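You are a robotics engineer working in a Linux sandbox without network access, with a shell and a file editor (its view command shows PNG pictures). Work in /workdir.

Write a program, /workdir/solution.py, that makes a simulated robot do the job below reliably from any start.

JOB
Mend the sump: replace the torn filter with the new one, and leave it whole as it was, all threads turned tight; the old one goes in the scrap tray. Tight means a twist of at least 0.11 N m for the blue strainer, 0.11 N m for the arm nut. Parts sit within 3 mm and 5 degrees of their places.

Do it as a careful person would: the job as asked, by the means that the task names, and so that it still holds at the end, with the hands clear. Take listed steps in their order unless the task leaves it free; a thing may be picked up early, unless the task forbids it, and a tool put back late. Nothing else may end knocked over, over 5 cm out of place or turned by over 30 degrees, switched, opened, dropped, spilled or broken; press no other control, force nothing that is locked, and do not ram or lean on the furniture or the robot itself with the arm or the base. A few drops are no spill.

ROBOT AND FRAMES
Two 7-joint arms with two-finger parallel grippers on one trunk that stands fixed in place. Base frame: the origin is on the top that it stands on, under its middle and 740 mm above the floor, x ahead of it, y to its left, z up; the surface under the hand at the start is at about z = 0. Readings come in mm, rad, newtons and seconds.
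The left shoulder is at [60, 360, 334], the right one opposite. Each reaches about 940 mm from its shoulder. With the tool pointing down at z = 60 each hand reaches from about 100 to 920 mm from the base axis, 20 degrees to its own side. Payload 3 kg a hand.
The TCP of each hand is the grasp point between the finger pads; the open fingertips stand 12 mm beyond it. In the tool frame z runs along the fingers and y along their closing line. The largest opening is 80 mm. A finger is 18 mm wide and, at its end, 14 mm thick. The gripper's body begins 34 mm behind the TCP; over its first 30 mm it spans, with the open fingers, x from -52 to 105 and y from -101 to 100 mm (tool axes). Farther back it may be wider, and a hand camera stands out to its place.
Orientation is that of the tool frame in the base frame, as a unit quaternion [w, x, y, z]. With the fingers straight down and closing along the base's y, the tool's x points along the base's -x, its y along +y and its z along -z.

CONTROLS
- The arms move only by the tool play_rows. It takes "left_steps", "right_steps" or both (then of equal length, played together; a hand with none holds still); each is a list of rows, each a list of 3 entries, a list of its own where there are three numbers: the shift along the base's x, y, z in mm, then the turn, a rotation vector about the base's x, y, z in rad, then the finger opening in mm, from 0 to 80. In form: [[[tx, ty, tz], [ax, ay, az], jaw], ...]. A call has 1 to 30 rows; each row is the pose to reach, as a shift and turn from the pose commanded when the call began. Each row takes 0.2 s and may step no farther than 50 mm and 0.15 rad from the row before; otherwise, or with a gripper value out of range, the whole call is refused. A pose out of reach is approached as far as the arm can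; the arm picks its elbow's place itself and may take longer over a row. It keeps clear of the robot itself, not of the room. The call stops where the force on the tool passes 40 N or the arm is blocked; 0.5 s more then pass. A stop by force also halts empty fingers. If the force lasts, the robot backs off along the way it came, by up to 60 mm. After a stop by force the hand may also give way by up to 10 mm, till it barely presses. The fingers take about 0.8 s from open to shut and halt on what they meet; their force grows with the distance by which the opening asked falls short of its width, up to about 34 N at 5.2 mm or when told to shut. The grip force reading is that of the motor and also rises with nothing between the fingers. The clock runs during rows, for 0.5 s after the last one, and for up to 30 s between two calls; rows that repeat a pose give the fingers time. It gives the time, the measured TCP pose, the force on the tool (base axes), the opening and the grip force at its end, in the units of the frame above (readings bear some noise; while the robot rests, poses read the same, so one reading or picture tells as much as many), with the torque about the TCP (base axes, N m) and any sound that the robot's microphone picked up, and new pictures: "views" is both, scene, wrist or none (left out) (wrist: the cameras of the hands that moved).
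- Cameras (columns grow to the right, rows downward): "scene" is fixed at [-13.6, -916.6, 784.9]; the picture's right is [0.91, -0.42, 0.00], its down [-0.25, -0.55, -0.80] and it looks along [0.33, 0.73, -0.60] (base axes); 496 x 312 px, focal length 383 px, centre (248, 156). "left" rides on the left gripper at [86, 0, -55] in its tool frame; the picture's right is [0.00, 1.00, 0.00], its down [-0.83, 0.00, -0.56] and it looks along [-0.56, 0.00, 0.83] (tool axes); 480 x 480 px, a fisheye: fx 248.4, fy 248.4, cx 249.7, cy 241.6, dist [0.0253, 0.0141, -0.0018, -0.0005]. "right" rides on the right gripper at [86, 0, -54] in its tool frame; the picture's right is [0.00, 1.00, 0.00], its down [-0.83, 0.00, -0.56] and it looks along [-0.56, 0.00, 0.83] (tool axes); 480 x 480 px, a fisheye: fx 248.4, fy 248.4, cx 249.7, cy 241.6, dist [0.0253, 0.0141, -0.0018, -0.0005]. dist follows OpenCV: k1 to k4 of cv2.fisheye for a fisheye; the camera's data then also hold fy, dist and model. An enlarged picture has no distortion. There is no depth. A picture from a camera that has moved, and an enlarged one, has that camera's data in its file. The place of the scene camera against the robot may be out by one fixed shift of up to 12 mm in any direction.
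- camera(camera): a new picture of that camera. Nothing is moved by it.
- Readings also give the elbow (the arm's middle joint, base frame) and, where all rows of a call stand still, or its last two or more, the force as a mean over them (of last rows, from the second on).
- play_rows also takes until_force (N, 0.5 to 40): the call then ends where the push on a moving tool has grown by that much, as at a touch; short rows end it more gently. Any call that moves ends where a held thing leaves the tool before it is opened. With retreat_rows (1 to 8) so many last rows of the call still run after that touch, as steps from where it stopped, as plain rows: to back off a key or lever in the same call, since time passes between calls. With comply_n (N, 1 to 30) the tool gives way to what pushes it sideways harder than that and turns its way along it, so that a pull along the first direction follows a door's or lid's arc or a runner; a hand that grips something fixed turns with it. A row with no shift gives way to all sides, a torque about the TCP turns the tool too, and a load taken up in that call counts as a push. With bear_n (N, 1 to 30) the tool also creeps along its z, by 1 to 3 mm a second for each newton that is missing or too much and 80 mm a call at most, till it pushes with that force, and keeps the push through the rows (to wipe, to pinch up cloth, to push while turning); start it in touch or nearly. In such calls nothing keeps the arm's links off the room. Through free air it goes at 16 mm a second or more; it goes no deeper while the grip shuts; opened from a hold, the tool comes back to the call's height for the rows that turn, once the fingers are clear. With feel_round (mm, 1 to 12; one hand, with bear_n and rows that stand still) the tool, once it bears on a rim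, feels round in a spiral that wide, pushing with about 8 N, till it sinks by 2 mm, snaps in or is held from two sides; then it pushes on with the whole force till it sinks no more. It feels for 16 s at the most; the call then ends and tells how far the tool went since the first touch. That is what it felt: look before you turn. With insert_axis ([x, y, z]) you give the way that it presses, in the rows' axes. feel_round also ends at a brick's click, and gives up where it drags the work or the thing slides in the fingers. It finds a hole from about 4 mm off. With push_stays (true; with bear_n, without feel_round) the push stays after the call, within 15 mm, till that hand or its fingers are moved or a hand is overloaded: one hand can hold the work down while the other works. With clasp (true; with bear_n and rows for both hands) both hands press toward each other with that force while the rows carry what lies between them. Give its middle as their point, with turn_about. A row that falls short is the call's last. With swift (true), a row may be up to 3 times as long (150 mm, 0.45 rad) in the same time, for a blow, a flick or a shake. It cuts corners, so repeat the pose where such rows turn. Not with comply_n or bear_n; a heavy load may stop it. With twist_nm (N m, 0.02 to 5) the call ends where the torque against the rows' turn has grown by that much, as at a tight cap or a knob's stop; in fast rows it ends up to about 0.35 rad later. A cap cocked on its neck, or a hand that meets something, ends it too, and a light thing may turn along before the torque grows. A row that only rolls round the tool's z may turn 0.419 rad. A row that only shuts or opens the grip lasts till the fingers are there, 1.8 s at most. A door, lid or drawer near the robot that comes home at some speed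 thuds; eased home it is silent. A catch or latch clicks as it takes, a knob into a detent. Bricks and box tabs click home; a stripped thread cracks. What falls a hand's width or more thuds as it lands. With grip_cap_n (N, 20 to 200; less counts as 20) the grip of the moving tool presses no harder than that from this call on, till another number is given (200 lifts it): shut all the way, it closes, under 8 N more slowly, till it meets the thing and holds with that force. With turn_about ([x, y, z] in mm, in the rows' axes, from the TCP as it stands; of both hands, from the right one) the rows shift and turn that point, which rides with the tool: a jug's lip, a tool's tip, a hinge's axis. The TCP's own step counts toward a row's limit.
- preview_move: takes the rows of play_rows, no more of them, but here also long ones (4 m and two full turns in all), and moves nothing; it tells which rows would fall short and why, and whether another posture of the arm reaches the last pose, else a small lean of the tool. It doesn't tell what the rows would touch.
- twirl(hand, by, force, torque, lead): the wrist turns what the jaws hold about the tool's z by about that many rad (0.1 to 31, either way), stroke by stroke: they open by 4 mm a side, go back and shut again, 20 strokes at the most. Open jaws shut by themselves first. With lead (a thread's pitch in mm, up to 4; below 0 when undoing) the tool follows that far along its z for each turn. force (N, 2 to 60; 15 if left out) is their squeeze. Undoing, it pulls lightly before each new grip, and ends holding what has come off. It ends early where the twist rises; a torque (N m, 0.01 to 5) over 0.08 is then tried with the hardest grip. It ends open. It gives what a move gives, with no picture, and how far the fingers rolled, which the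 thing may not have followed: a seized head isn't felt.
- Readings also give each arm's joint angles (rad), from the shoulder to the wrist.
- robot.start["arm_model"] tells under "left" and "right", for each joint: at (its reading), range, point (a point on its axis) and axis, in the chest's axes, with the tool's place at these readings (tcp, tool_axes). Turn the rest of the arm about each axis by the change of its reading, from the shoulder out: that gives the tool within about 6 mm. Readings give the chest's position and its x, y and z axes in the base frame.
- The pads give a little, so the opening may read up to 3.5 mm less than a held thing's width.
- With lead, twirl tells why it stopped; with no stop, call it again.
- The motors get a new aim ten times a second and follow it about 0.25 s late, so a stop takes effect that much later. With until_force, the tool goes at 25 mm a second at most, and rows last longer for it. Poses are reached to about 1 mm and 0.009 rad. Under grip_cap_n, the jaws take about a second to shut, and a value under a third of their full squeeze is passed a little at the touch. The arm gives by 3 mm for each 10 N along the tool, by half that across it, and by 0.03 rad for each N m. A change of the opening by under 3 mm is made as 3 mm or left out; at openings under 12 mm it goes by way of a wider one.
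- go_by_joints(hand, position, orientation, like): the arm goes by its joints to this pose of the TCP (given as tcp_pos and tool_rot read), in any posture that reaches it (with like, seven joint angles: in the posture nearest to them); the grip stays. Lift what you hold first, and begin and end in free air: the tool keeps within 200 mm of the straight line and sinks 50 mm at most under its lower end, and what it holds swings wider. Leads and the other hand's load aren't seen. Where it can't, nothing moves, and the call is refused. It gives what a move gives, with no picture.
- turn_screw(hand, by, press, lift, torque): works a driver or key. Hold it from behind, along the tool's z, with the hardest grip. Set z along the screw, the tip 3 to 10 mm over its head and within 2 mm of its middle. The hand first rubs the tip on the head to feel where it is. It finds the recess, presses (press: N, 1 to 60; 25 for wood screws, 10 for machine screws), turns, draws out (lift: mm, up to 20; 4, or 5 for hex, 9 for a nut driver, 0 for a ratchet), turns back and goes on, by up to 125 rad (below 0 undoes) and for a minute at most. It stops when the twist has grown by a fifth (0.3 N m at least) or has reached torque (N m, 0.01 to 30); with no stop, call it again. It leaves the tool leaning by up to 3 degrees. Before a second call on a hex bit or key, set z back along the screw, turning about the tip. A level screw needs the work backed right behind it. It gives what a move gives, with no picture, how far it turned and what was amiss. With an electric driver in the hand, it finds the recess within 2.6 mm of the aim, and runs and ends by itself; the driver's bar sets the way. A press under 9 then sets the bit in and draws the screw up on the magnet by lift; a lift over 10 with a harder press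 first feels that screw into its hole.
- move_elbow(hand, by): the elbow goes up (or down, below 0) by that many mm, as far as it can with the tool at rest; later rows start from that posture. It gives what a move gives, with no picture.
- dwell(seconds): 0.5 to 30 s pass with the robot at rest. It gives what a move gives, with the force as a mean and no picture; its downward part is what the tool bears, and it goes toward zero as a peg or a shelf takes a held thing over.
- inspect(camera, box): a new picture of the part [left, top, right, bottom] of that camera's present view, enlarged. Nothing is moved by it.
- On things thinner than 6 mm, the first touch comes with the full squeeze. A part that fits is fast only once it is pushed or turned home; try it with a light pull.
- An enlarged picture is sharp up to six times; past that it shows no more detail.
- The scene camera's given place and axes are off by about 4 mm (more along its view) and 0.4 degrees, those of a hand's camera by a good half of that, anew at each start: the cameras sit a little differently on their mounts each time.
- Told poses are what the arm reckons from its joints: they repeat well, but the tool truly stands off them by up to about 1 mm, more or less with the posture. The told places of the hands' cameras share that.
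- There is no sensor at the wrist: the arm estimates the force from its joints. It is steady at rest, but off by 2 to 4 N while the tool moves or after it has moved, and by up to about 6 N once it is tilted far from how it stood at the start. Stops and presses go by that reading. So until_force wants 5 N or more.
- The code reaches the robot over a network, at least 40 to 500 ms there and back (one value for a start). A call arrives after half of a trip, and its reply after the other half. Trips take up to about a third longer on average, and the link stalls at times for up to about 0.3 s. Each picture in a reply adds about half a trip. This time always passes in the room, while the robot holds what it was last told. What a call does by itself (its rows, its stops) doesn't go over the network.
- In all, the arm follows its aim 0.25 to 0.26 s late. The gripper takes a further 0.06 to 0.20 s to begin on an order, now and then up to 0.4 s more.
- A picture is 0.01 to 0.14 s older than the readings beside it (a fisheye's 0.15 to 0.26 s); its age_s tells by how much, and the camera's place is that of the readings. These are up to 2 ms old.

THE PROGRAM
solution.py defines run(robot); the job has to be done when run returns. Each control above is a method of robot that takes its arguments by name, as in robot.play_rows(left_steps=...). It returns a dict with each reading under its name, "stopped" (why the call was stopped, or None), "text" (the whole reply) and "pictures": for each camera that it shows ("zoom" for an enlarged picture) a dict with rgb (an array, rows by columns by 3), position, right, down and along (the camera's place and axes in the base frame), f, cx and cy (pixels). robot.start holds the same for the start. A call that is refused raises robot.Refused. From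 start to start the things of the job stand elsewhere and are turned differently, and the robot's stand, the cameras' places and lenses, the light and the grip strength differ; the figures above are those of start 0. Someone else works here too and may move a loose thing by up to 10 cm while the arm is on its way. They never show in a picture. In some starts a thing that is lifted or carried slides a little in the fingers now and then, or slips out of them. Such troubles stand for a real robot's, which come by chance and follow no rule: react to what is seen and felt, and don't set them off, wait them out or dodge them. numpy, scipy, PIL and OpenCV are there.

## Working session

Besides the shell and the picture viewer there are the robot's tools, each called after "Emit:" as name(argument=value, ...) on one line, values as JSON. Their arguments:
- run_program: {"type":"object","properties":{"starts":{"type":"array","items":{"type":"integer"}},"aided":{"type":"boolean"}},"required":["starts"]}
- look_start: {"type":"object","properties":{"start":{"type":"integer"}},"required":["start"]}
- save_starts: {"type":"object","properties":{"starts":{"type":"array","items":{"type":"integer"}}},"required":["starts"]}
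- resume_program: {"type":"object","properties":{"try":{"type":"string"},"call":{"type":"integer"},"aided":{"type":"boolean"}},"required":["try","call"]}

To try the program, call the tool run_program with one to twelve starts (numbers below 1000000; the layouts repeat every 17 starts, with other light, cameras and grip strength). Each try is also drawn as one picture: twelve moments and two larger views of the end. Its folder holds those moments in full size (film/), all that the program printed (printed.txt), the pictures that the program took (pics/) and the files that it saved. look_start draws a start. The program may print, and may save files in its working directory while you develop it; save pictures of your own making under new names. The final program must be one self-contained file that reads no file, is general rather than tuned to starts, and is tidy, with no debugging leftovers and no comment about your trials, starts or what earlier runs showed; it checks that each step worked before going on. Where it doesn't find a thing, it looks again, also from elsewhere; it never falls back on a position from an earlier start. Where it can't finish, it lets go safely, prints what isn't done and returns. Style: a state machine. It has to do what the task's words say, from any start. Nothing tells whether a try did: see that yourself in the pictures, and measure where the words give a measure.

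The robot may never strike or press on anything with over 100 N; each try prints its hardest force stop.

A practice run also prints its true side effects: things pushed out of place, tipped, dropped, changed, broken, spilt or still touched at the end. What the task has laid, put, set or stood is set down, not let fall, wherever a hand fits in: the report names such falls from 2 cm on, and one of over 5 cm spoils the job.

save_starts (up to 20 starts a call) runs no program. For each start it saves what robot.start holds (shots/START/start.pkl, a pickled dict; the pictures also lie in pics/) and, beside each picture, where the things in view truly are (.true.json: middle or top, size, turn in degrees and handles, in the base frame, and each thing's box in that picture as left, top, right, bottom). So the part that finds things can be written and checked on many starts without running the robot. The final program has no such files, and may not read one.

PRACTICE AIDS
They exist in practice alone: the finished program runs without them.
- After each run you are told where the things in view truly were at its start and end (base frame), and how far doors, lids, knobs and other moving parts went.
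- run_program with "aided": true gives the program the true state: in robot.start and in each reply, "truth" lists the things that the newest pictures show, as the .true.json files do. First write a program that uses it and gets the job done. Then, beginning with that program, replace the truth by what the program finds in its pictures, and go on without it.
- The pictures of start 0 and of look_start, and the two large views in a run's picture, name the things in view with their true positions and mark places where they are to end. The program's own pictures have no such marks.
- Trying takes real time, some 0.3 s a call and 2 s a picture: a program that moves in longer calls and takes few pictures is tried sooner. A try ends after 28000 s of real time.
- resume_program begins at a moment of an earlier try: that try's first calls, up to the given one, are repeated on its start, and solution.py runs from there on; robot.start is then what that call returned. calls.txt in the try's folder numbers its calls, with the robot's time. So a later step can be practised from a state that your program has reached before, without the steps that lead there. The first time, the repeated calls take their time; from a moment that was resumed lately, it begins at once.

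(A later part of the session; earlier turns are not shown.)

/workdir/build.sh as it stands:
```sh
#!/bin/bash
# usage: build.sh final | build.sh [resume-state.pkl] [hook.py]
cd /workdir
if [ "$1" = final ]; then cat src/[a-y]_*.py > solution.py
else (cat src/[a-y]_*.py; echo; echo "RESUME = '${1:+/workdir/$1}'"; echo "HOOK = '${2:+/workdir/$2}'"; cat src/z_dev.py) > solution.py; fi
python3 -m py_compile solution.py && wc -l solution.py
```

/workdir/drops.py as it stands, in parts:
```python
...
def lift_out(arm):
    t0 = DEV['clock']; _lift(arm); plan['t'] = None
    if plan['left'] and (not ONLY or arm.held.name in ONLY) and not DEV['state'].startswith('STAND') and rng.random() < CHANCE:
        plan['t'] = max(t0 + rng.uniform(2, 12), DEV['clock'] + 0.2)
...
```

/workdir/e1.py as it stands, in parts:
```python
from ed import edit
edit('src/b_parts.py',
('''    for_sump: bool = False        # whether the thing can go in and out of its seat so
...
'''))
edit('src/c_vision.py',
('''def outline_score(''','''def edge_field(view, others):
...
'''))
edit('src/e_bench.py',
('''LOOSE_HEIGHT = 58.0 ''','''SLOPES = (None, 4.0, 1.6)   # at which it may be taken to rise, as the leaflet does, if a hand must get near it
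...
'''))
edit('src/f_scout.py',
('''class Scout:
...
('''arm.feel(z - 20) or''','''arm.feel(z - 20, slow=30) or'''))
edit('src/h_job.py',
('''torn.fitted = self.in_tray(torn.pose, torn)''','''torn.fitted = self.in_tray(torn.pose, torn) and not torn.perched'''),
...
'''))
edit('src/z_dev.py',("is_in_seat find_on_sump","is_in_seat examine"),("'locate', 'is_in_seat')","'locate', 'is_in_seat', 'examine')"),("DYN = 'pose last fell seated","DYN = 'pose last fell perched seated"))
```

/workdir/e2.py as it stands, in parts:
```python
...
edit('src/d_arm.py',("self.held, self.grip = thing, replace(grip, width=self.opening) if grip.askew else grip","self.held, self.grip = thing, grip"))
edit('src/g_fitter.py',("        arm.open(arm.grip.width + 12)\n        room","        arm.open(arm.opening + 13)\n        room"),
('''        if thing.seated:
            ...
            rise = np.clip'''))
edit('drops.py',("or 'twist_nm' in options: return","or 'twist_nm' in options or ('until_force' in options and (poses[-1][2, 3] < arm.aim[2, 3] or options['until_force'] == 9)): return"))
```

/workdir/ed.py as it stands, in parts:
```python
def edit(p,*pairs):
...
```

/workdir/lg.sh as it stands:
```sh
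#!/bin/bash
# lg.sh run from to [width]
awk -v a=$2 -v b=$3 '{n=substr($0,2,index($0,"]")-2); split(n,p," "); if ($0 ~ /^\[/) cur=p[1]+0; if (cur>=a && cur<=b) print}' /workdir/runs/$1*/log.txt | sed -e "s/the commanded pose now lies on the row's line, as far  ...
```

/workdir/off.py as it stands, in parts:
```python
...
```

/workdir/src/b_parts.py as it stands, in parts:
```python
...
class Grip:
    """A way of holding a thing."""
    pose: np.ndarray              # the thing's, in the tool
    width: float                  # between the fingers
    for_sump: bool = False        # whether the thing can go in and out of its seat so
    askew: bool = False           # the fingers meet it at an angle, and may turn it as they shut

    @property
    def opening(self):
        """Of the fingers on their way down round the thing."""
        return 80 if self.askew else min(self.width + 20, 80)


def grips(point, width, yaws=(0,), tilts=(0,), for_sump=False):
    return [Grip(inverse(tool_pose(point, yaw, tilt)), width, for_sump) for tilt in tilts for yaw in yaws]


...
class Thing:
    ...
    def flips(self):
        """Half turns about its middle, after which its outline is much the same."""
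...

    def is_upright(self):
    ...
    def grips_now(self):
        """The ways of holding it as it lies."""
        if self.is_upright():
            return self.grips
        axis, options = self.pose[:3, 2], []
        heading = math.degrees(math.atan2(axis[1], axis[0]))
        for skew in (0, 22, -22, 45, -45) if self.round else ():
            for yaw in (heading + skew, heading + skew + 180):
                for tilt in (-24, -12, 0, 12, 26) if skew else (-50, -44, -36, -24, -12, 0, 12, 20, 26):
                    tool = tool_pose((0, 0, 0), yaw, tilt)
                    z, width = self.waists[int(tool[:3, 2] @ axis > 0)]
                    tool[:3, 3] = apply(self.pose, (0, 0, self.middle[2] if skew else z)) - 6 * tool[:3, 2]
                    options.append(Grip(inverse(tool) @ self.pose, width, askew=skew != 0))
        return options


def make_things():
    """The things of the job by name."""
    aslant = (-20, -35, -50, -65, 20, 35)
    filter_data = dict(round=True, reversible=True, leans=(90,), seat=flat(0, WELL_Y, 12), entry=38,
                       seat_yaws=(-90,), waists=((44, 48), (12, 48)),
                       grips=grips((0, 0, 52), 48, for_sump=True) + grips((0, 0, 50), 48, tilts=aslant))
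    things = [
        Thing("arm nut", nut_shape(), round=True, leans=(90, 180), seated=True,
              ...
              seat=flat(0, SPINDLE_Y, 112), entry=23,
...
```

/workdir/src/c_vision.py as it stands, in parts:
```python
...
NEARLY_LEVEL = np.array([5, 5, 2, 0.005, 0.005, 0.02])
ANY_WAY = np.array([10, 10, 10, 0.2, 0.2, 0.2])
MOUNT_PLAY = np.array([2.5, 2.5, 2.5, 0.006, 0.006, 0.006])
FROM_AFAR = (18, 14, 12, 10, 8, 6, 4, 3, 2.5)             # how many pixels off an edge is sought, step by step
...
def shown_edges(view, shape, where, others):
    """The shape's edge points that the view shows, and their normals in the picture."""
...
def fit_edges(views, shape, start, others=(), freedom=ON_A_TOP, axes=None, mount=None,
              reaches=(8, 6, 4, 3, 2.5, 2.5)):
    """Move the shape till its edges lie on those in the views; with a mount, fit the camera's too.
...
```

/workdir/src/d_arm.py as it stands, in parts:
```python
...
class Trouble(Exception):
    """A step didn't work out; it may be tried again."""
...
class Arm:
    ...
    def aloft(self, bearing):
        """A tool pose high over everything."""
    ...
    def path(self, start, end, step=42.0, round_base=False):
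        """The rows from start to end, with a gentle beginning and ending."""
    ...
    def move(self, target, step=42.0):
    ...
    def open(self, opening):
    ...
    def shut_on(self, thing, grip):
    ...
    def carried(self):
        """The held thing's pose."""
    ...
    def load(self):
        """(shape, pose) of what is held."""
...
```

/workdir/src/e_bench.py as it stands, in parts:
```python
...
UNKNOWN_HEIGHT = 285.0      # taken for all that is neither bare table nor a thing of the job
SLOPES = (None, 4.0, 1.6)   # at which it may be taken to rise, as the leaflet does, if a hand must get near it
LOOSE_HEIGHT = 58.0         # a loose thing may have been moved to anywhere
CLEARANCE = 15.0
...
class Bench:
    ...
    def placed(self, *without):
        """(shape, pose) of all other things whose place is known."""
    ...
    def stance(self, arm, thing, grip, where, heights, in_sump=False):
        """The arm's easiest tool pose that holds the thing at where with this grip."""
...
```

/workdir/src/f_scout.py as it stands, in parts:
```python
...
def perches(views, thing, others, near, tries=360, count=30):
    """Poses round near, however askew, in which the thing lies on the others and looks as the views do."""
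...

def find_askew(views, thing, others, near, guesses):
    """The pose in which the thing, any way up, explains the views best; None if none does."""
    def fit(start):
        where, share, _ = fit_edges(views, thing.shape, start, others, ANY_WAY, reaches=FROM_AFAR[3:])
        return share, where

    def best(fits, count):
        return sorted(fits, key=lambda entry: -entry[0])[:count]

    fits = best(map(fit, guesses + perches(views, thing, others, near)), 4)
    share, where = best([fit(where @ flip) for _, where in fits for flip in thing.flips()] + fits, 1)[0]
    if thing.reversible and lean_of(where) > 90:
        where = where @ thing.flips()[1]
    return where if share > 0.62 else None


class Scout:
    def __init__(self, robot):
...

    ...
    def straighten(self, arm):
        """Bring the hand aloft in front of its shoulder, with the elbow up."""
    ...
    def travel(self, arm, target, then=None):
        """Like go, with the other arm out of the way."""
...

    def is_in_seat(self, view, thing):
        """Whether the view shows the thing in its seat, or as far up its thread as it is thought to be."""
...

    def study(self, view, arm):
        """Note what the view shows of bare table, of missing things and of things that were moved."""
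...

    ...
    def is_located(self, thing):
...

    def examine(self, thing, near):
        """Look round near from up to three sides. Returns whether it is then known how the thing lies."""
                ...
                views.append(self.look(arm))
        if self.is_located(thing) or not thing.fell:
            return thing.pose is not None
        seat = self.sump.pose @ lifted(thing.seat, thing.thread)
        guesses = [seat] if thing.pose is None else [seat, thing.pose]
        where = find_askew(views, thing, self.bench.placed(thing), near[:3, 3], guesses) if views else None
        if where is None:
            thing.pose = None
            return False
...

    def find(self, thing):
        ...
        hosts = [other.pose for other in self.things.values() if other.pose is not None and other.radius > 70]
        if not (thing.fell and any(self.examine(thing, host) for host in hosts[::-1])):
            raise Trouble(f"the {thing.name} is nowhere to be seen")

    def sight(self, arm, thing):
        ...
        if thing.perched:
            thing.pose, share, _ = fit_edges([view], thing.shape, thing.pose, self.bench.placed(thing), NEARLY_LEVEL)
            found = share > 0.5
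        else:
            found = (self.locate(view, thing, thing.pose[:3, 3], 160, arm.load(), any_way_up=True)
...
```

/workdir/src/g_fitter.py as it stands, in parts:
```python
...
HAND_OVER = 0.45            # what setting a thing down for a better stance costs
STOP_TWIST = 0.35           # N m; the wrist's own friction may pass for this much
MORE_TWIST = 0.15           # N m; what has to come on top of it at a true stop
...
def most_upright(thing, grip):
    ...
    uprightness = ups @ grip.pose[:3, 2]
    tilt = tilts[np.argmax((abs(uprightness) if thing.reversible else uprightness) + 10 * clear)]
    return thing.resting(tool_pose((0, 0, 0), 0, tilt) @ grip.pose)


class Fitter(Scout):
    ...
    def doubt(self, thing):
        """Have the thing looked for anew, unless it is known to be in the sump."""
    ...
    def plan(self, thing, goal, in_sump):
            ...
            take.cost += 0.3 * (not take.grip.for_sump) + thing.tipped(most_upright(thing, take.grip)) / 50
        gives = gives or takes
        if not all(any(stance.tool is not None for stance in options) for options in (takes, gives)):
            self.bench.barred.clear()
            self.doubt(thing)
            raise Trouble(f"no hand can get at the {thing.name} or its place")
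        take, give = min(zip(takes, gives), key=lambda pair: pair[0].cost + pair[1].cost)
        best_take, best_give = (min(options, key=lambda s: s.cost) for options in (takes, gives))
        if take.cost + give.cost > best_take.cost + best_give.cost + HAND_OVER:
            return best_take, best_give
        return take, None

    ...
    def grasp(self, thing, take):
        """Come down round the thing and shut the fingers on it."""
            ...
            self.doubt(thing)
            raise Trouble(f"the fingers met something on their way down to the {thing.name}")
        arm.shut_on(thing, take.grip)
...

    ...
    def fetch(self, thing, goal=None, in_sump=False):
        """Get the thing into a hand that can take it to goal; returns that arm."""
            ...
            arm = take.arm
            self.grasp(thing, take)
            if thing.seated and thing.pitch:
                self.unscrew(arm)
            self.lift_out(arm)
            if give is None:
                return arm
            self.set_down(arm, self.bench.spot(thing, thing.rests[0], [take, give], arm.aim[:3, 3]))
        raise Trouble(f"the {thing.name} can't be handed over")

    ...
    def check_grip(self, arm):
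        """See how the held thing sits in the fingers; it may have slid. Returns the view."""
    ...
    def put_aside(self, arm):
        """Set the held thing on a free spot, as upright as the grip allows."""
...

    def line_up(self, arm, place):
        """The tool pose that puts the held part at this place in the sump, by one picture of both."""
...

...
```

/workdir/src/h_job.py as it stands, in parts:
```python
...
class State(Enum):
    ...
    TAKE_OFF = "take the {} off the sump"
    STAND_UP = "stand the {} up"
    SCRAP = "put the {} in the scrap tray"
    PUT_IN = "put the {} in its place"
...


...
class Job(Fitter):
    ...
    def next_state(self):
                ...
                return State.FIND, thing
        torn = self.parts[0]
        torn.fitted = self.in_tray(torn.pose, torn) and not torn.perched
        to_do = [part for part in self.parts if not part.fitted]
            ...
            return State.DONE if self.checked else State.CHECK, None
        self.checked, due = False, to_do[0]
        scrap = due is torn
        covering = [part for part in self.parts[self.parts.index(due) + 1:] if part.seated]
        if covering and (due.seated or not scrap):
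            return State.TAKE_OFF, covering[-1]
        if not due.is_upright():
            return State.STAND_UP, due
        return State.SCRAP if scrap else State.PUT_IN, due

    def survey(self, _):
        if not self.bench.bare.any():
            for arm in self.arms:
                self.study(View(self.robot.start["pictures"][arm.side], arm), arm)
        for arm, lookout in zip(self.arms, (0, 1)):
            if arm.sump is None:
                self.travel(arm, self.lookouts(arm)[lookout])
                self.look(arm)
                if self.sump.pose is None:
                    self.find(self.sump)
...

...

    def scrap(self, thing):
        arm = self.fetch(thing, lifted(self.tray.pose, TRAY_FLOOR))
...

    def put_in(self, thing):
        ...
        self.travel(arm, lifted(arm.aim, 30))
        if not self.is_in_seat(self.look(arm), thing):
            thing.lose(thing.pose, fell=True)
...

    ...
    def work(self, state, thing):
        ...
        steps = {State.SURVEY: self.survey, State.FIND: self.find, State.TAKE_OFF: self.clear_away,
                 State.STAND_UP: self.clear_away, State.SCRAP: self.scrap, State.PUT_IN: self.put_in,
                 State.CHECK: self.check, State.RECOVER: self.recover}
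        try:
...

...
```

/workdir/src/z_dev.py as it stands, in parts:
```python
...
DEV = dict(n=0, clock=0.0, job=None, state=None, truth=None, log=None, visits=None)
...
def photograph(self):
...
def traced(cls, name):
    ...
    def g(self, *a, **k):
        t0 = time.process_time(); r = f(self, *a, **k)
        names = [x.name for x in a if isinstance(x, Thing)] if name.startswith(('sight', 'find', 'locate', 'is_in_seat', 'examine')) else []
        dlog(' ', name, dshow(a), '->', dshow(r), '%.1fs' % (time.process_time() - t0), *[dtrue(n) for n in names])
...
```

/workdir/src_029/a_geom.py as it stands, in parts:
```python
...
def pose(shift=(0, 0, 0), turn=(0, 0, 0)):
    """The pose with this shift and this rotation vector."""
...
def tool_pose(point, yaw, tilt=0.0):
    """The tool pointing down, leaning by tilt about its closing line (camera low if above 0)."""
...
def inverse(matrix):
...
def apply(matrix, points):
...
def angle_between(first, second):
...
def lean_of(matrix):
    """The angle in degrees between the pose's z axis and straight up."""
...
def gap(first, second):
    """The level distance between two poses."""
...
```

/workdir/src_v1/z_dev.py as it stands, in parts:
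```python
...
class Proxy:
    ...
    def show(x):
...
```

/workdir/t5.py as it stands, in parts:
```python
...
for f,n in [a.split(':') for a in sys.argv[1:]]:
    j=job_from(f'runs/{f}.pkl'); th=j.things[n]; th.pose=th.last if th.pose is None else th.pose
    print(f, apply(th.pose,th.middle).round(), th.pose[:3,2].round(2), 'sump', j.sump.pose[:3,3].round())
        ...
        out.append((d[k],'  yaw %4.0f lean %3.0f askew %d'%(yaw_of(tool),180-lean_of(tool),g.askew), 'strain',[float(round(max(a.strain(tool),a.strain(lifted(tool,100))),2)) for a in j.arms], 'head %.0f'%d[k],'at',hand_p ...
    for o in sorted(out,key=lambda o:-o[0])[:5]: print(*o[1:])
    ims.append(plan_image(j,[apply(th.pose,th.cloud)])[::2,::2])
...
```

```bash
cd /workdir && cat > e3.py <<'E'
from ed import edit
edit('src/b_parts.py',
(('''    askew: bool = False ''','''def grips(point'''),
'''    play: float = 20.0            # how much wider they are on their way down round the thing
    askew: bool = False           # they meet it at an angle, at any width, and may turn it as they shut

    @property
    def opening(self):
        return min(self.width + self.play, 80)


'''),
('waists=((44, 48), (12, 48))','waists=((46, 48), (10, 48))'),
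(('''        if self.is_upright():
            return self.grips
''','''def make_things'''),
'''        if self.is_upright():
            return self.grips
        if not self.round:
            return [Grip(grip.pose @ self.flips()[2], grip.width) for grip in self.grips]
        axis, options = self.pose[:3, 2], []
        heading = math.degrees(math.atan2(axis[1], axis[0]))
        for yaw in np.arange(0, 360, 22.5):
            askew = yaw % 180 > 0
            for tilt in (-24, -12, 0, 12, 26) if askew else (-50, -44, -36, -24, -12, 0, 12, 20, 26):
                tool = tool_pose((0, 0, 0), heading + yaw, tilt)
                z, width = (self.middle[2], 20) if askew else self.waists[int(tool[:3, 2] @ axis > 0)]
                tool[:3, 3] = apply(self.pose, (0, 0, z)) - 6 * tool[:3, 2]
                play = 60 if askew else 10 if self.perched else 20
                options.append(Grip(inverse(tool) @ self.pose, width, play=play, askew=askew))
        return options


'''))
edit('src/c_vision.py',
('''ANY_WAY =''','''NEARLY_THERE = np.array([5, 5, 3, 0.01, 0.01, 0.03])
ANY_WAY ='''))
edit('src/e_bench.py',
('''SLOPES = (None, 4.0, 1.6)   # at which it may be taken to rise, as the leaflet does, if a hand must get near it
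''','''SLOPES = (None, 4.0, 1.6)   # at which that is taken to rise, as the leaflet does, where a hand must get near it
'''))
edit('src/f_scout.py',
(('''def find_askew(''','''class Scout:'''),
'''def find_askew(views, thing, others, near, guesses):
    """The pose in which the thing, any way up, explains most in the views, and the share of its edges that show."""
    def fit(start):
        where, share, _ = fit_edges(views, thing.shape, start, others, ANY_WAY, reaches=FROM_AFAR[3:])
        count = sum(len(shown_edges(view, thing.shape, where, others)[0]) for view in views)
        return (share - 0.4) * math.sqrt(count), where, share

    fits = sorted(map(fit, guesses + perches(views, thing, others, near)), key=lambda entry: -entry[0])[:4]
    fits += [fit(where @ flip) for _, where, _ in fits for flip in thing.flips()]
    _, where, share = max(fits, key=lambda entry: entry[0])
    return where @ thing.flips()[1] if thing.reversible and lean_of(where) > 90 else where, share


'''),
('''    def examine(self, thing, near):''','''    def examine(self, thing, near, least_share=0.68):'''),
('''        if self.is_located(thing) or not thing.fell:
            return thing.pose is not None
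''','''        if self.is_located(thing) or not (thing.fell and views):
            return self.is_located(thing)
'''),
('''        where = find_askew(views, thing, self.bench.placed(thing), near[:3, 3], guesses) if views else None
        if where is None:
''','''        where, share = find_askew(views, thing, self.bench.placed(thing), near[:3, 3], guesses)
        if share < least_share:
'''),
('''        if not (thing.fell and any(self.examine(thing, host) for host in hosts[::-1])):''',
'''        if not (thing.fell and any(self.examine(thing, near, 0.56) for near in [thing.last] + hosts[::-1])):'''),
(('''    def is_in_seat(''','''    def study('''),
'''    def is_at(self, view, thing):
        """Whether the view shows the thing about where it is thought to be; if so, that pose."""
        where, share, _ = fit_edges([view], thing.shape, thing.pose, self.bench.placed(thing), NEARLY_THERE,
                                    reaches=(6, 5, 4, 3, 2.5))
        return where if share > 0.5 and gap(where, thing.pose) < 5 else None

'''),
('''            thing.pose, share, _ = fit_edges([view], thing.shape, thing.pose, self.bench.placed(thing), NEARLY_LEVEL)
            found = share > 0.5
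''','''            found = self.confirm(view, thing)
'''),
(('''    def is_at(''','''    def study('''),
'''    def confirm(self, view, thing):
        """Whether the view shows the thing where it is thought to be. A perched one's pose is bettered."""
        where, share, _ = fit_edges([view], thing.shape, thing.pose, self.bench.placed(thing), NEARLY_THERE,
                                    reaches=(6, 5, 4, 3, 2.5))
        if share < 0.5 or gap(where, thing.pose) > 5:
            return False
        if thing.perched:
            thing.pose = where
        return True

'''))
edit('src/g_fitter.py',
('''abs(uprightness) if thing.reversible else uprightness''','''uprightness if thing.round and not thing.reversible else abs(uprightness)'''),
('''        gives = gives or takes
        if not all(any(stance.tool is not None for stance in options) for options in (takes, gives)):
            self.bench.barred.clear()
            self.doubt(thing)
            raise Trouble(f"no hand can get at the {thing.name} or its place")
        take, give = min(zip(takes, gives), key=lambda pair: pair[0].cost + pair[1].cost)
        best_take, best_give = (min(options, key=lambda s: s.cost) for options in (takes, gives))
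''','''        gives = gives or takes
        take, give = min(zip(takes, gives), key=lambda pair: pair[0].cost + pair[1].cost)
        best_take, best_give = (min(options, key=lambda s: s.cost) for options in (takes, gives))
        if best_take.tool is None:
            self.doubt(thing)
        if best_take.tool is None or best_give.tool is None:
            self.bench.barred.clear()
            raise Trouble(f"no hand can get at the {thing.name} or its place")
'''),
('''            self.doubt(thing)
            raise Trouble(f"the fingers met something''','''            raise Trouble(f"the fingers met something'''),
('''            self.grasp(thing, take)
''','''            try:
                self.grasp(thing, take)
            except Trouble:
                arm.held = None
                self.doubt(thing)
                raise
'''),
('''    def line_up(''','''    def pass_over(self, giver, taker):
        """Pass the held thing to the other hand, which takes it from the far side; both end aloft."""
        thing = giver.held
        self.travel(giver, giver.aloft(0))
        self.check_grip(giver)
        giver.move(tool_pose(MEETING_POINT, -90 * giver.mirror, 90))
        self.straighten(taker)
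        facing = tool_pose(MEETING_POINT, -90 * taker.mirror, 90)

        def awkwardness(grip):
            tool = giver.carried() @ inverse(grip.pose)
            return angle_between(tool, facing) + abs(abs(tool[2, 3] - giver.tool[2, 3]) - 110) / 10

        grip = min(thing.grips, key=awkwardness)
        taker.jaw, back = grip.opening, pose((0, 0, -70))
        taker.move(giver.carried() @ inverse(grip.pose) @ back)
        where, share, _ = fit_edges([taker.photograph()], thing.shape, giver.carried(), (), NEARLY_THERE,
                                    reaches=FROM_AFAR)
        tool = (where if share > 0.5 else giver.carried()) @ inverse(grip.pose)
        if taker.play(taker.path(taker.aim, tool, 5), until_force=7):
            taker.move(tool @ back)
            raise Trouble(f"the fingers met something on their way to the {thing.name}")
        taker.shut_on(thing, grip)
        giver.open(giver.grip.opening)
        giver.move(giver.aim @ back, 20)
        for arm in (giver, taker):
            arm.move(arm.aloft(0))

    def line_up('''),
('''STOP_TWIST = 0.35 ''','''MEETING_POINT = (340, 0, 450)   # where the hands pass a thing in the air
STOP_TWIST = 0.35 '''))
edit('src/h_job.py',
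('''    STAND_UP = "stand the {} up"
''','''    SET_RIGHT = "set the {} upright on the table"
    TURN_OVER = "turn the {} over"
'''),
(('''        self.checked, due = False, to_do[0]''','''    def survey('''),
'''        self.checked, due = False, to_do[0]
        scrap = due is torn
        covering = [part for part in self.parts[self.parts.index(due) + 1:] if part.seated]
        perched = [part for part in self.parts if part.perched]
        if perched:
            overhead = [spray_arm] if spray_arm.seated and not nut.seated else []
            due = max(perched + overhead, key=lambda part: apply(part.pose, part.middle)[2])
            if due.seated:
                return State.TAKE_OFF, due
        elif covering and (due.seated or not scrap):
            return State.TAKE_OFF, covering[-1]
        if not (due.round or due.is_upright()):
            return State.TURN_OVER, due
        if due.perched or not due.is_upright():
            return State.SET_RIGHT, due
        return State.SCRAP if scrap else State.PUT_IN, due

'''),
('''        torn = self.parts[0]
        torn.fitted''','''        torn, *_, spray_arm, nut = self.parts
        torn.fitted'''),
('''    def scrap(self''','''    def turn_over(self, thing):
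        giver = self.fetch(thing)
        taker, = (arm for arm in self.arms if arm is not giver)
        self.pass_over(giver, taker)
        self.put_aside(taker)

    def scrap(self'''),
('self.is_in_seat(','self.confirm('),
('''                 State.STAND_UP: self.clear_away, State.SCRAP: self.scrap, State.PUT_IN: self.put_in,
                 State.CHECK: self.check, State.RECOVER: self.recover}''','''                 State.SET_RIGHT: self.clear_away, State.TURN_OVER: self.turn_over, State.SCRAP: self.scrap,
                 State.PUT_IN: self.put_in, State.CHECK: self.check, State.RECOVER: self.recover}'''))
edit('src/z_dev.py',("is_in_seat","confirm"))
for f in ('drops.py','drops2.py'): edit(f,("startswith('STAND')","startswith(('SET_R', 'TURN'))"))
E
python3 e3.py; python3 t5.py "030_start2/state366:filter" "030_start4/state243:torn filter" "030_start5/state447:blue strainer" | cut -c1-120 | awk 'NR%6<4'; grep STATE runs/030_start0/log.txt | sed -n '5,12p'
cat > hook.py <<'E'
DEV['first'] = State.TURN_OVER, job.things['spray arm']
_w = job.work
def w(state, thing):
    if state.name not in ('TURN_OVER', 'RECOVER', 'FIND'): raise SystemExit
    return _w(state, thing)
job.work = w
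E
```

```text
030_start2/state366 [369. -64.  60.] [-0.01 -0.74  0.67] sump [ 370. -100.    0.]
  yaw   44 lean   0 askew 1 strain [0.02, 0.88] head 0 at [-10.  60.  -4.] [334. -13.  70.] tipped 32
  yaw -136 lean   0 askew 1 strain [0.74, 0.02] head 0 at [ 10. -60.  -4.] [334. -13.  70.] tipped 32
  yaw  -91 lean   0 askew 0 strain [1.48, 0.0] head -5 at [-10. -49.  13.] [319. -86.  65.] tipped 13
030_start4/state243 [322. -11.  60.] [ 0.74 -0.    0.67] sump [318. -50.   0.]
  yaw  135 lean  24 askew 1 strain [0.07, 0.62] head -13 at [-10. -55.   4.] [354.  35.  57.] tipped 32
  yaw -135 lean  12 askew 1 strain [0.61, 0.04] head -16 at [  3. -55.  13.] [286.  32.  54.] tipped 32
  yaw  135 lean   0 askew 1 strain [0.02, 0.57] head -17 at [-10. -55.  13.] [354.  35.  53.] tipped 32
030_start5/state447 [464. 186.  22.] [0.01 0.92 0.39] sump [320. -50.   0.]
  yaw   -1 lean   0 askew 1 strain [0.12, 0.03] head 15 at [-10.  47.  13.] [475. 233.  15.] tipped 67
  yaw   -1 lean  12 askew 1 strain [0.15, 0.06] head 14 at [ 10. -55.  13.] [455. 131.  14.] tipped 67
  yaw  179 lean  24 askew 1 strain [0.09, 0.39] head 12 at [-10. -55.  13.] [459. 241.  12.] tipped 67
[144  223.6] STATE TAKE_OFF spray arm
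[159  275.6] STATE RECOVER 
[160  278.6] STATE FIND spray arm
[184  354.6] STATE TAKE_OFF blue strainer
[184  354.6] STATE RECOVER 
[184  354.6] STATE TAKE_OFF blue strainer
[184  354.6] STATE RECOVER 
[184  354.6] STATE TAKE_OFF blue strainer
```

```bash
cd /workdir && sed -i 's/else th.pose$/else th.pose; th.perched=True/; s/for o in sorted(out,key=lambda o:-o\[0\])\[:5\]/for o in sorted([o for o in out if o[1][-1]=="0"],key=lambda o:-o[0])[:4]/' t5.py && python3 t5.py "030_start2/state366:filter" "030_start4/state243:torn filter" | cut -c1-120; python3 - <<'E'
import pickle,numpy as np
d=pickle.load(open('/workdir/runs/030_start0/state184.pkl','rb')); print(d['state'],{k:(None if t['pose'] is None else (t['pose'][:3,3].round(),t['pose'][2,2].round(2)),t['perched'],t['fell']) for k,t in d['things'].items() if 'arm' in k})
E
./build.sh runs/030_start0/state184.pkl hook.py
```

```text
030_start2/state366 [369. -64.  60.] [-0.01 -0.74  0.67] sump [ 370. -100.    0.]
  yaw  -91 lean  12 askew 0 strain [1.5, 0.03] head 10 at [ 10. -49.  -4.] [320. -64.  80.] tipped 25
  yaw  -91 lean  20 askew 0 strain [1.52, 0.04] head 8 at [ 10. -49.  -4.] [320. -63.  78.] tipped 33
  yaw  -91 lean  26 askew 0 strain [1.53, 0.06] head 4 at [ 66. -18. -35.] [351.   1.  80.] tipped 39
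  yaw  -91 lean   0 askew 0 strain [1.48, 0.0] head 2 at [-52.   0. -36.] [ 368. -129.  114.] tipped 13
030_start4/state243 [322. -11.  60.] [ 0.74 -0.    0.67] sump [318. -50.   0.]
  yaw   -0 lean  24 askew 0 strain [0.13, 0.15] head -28 at [ 28. -89. -34.] [ 325. -100.  120.] tipped 0
  yaw  180 lean  20 askew 0 strain [0.08, 0.08] head -29 at [-28.  77. -34.] [322. -88. 119.] tipped 0
  yaw   -0 lean  12 askew 0 strain [0.1, 0.12] head -34 at [ 17. -89. -34.] [ 326. -100.  114.] tipped 1
  yaw  180 lean  12 askew 0 strain [0.07, 0.06] head -34 at [-17.  89. -34.] [ 326. -100.  114.] tipped 0
RECOVER {'arm nut': ((array([362., -48.,  73.]), np.float64(1.0)), True, True), 'spray arm': ((array([ 93., -19.,  22.]), np.float64(-1.0)), False, True)}
2044 solution.py
```

Emit:
resume_program(try="030_start0", call=184, aided=true)

```text
start 0: the program ran to its end; ended at 457 s after 46 calls; force stops 0; side effects: none; picture: runs/031_start0/film.png
truly, at the start (base frame, mm): filter middle [252.0, -309.0, 29.0], turned 118.0 degrees; steel screen middle [320.0, -50.0, 81.0], turned -90.0 degrees; spray arm middle [320.0, -95.0, 123.0], turned -90.0 degrees; blue strainer middle [320.0, -10.0, 72.0], turned -90.0 degrees; arm nut middle [320.0, -95.0, 146.0], turned -90.0 degrees; scrap tray top [361.0, -405.0, 4.0], turned -95.0 degrees; sump leaflet middle [564.0, 181.0, 133.0], turned -84.0 degrees; scrap tray middle [361.0, -405.0, 14.0], turned -95.0 degrees
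truly, at the end (base frame, mm): filter middle [252.0, -309.0, 29.0], turned 118.0 degrees; steel screen middle [320.0, -50.0, 81.0], turned -90.0 degrees; spray arm middle [61.0, -13.0, 20.0], turned -92.0 degrees; blue strainer middle [320.0, -10.0, 72.0], turned -90.0 degrees; arm nut middle [361.0, -48.0, 84.0], turned -3.0 degrees; scrap tray top [361.0, -405.0, 4.0], turned -95.0 degrees; sump leaflet middle [564.0, 181.0, 133.0], turned -84.0 degrees
@201 TURN_OVER spray arm: Trouble: there is no clear way for the left hand.
@202 RECOVER : Trouble: there is no clear way for the left hand.
@219 RECOVER : Trouble: the left hand caught on something.
```

```bash
cd /workdir && ./lg.sh 031_start0 184 232 200 | sed 's/ J \[[^]]*\]//' | grep -v "locate\|photo" | head -50
```

```text
[184 0.0] STATE TURN_OVER spray arm
[184 0.0] plan [spray arm:(93.5 -18.5 21.5 y-175.6 l180.0),None,False] -> [<left (101.5 -123.2 14.5 y94.4 l0.0) 4.64>,None] 0.0s
[186 358.8] follow r 16 (479.6 -360.4 450.0 y-0.2 l0.2) F [-0.5,-0.69,-0.62] Tz 0.08 o 0.0 
[187 362.6] swing r 0 (-117.8 -740.4 449.9 y-115.1 l0.1) F [-0.1,-1.0,-1.3] Tz 0.07 o 0.0 
[188 365.0] swing l 0 (480.0 360.2 450.4 y-0.2 l0.2) F [0.6,1.1,1.2] Tz -0.05 o 0.0 
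[190 371.8] follow l 30 (151.5 -59.3 167.7 y129.3 l0.3) F [0.4,2.5,0.0] Tz -0.05 o 49.4 
[191 373.8] follow l 7 (101.4 -122.5 124.2 y94.5 l0.1) F [1.29,0.68,1.06] Tz -0.04 o 49.4 
[192 373.8] sight [left,spray arm:(95.7 -17.4 21.5 y-176.3 l180.0)] -> None 0.8s TRUE [95.0,-18.0,11.0] y-86.0 t180 [0.0,22.0]
[194 376.3] follow l 3 (101.5 -122.5 86.0 y94.5 l0.2) F [0.0,0.82,0.49] Tz -0.08 o 49.4 
[195 376.3] sight [left,spray arm:(95.8 -17.5 21.5 y-175.8 l180.0)] -> None 1.3s TRUE [95.0,-18.0,11.0] y-86.0 t180 [0.0,22.0]
[196 379.2] follow l 5 (102.9 -121.7 42.3 y94.0 l0.2) F [-0.3,0.8,2.4] Tz 0.01 o 49.4 
[197 380.2] follow l 2 (103.8 -122.3 42.1 y94.5 l0.1) F [-1.8,1.1,1.5] Tz 0.05 o 49.4 
[198 383.1] feel l 11 {uf: 7.0} (103.8 -121.8 14.6 y94.5 l0.1) F [0.5,0.2,1.6] Tz -0.03 o 49.4 
[199 384.4] shut_on l 2 (103.8 -121.7 14.5 y94.5 l0.1) F [0.63,0.16,1.7] Tz -0.03 o 29.5 
[200 384.4] seen_in_hand [(94.8 -18.9 26.6 y-174.9 l179.9),0.75]
[201 386.8] feel l 7 {uf: 20} (103.9 -121.9 27.0 y94.5 l0.1) F [-1.0,-1.4,-2.5] Tz -0.18 o 29.5 
[201 386.8] fetch [spray arm:None] -> left 2.9s
[201 386.8] PRINT Trouble: there is no clear way for the left hand.
[201 386.8] STATE RECOVER 
[202 389.4] feel l 10 {uf: 20} (103.7 -122.2 51.5 y94.5 l0.1) F [-2.0,0.4,-0.9] Tz -0.04 o 29.5 
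[202 389.4] spot [spray arm:None,(0.0 -0.0 21.5 y90.0 l180.0),[<left None inf>],[400. 0. 0.],[[ 510. -150. 0.]]] -> (490.0 -310.0 21.5 y60.0 l180.0) 0.2s
[202 389.4] PRINT Trouble: there is no clear way for the left hand.
[202 389.4] STATE RECOVER 
[203 392.5] feel l 10 {uf: 20} (103.6 -121.8 76.8 y94.5 l0.1) F [0.5,2.3,-2.7] Tz -0.11 o 29.5 
[203 392.5] spot [spray arm:None,(0.0 -0.0 21.5 y90.0 l180.0),[<left None inf>],[400. 0. 0.],[[ 510. -150. 0.]]] -> (350.0 -230.0 21.5 y-90.0 l180.0) 0.3s
[203 392.5] PRINT Trouble: there is no clear way for the left hand.
[203 392.5] STATE RECOVER 
[204 395.4] feel l 10 {uf: 20} (103.9 -122.1 101.8 y94.5 l0.1) F [-0.9,2.0,-2.2] Tz -0.04 o 29.5 
[204 395.4] spot [spray arm:None,(0.0 -0.0 21.5 y90.0 l180.0),[<left None inf>],[400. 0. 0.],[[ 510. -150. 0.]]] -> (210.0 170.0 21.5 y-90.0 l180.0) 0.3s
[204 395.4] PRINT Trouble: there is no clear way for the left hand.
[204 395.4] STATE RECOVER 
[205 398.4] feel l 10 {uf: 20} (103.7 -122.4 126.3 y94.5 l0.1) F [-0.1,-0.2,-3.4] Tz -0.15 o 29.5 
[205 398.4] spot [spray arm:None,(0.0 -0.0 21.5 y90.0 l180.0),[<left None inf>],[400. 0. 0.],[[ 510. -150. 0.]]] -> (510.0 -270.0 21.5 y90.0 l180.0) 0.3s
[205 398.4] PRINT Trouble: there is no clear way for the left hand.
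[205 398.4] STATE RECOVER 
[206 401.4] feel l 10 {uf: 20} (103.9 -122.0 151.7 y94.5 l0.1) F [-0.1,-0.6,-2.1] Tz -0.15 o 29.5 
[206 401.4] spot [spray arm:None,(0.0 -0.0 21.5 y90.0 l180.0),[<left None inf>],[400. 0. 0.],[[ 510. -150. 0.]]] -> (310.0 -250.0 21.5 y-105.0 l180.0) 0.3s
[206 401.4] PRINT Trouble: there is no clear way for the left hand.
[206 401.4] STATE RECOVER 
[207 404.3] feel l 10 {uf: 20} (103.2 -121.9 176.3 y94.5 l0.1) F [0.9,1.5,-3.0] Tz -0.17 o 29.5 
[207 404.3] spot [spray arm:None,(0.0 -0.0 21.5 y90.0 l180.0),[<left None inf>],[400. 0. 0.],[[ 510. -150. 0.]]] -> (390.0 -230.0 21.5 y-90.0 l180.0) 0.3s
[207 404.3] PRINT Trouble: there is no clear way for the left hand.
[207 404.3] STATE RECOVER 
[208 407.3] feel l 10 {uf: 20} (103.4 -122.2 201.3 y94.5 l0.1) F [-0.1,0.3,-2.8] Tz -0.13 o 29.5 
[208 407.3] spot [spray arm:None,(0.0 -0.0 21.5 y90.0 l180.0),[<left None inf>],[400. 0. 0.],[[ 510. -150. 0.]]] -> (210.0 190.0 21.5 y-75.0 l180.0) 0.3s
[208 407.3] PRINT Trouble: there is no clear way for the left hand.
[208 407.3] STATE RECOVER 
[209 410.3] feel l 10 {uf: 20} (103.4 -121.9 226.0 y94.5 l0.1) F [1.4,-1.7,-2.4] Tz -0.24 o 29.5 
[209 410.3] spot [spray arm:None,(0.0 -0.0 21.5 y90.0 l180.0),[<left None inf>],[400. 0. 0.],[[ 510. -150. 0.]]] -> (170.0 170.0 21.5 y-90.0 l180.0) 0.3s
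[209 410.3] PRINT Trouble: there is no clear way for the left hand.
```

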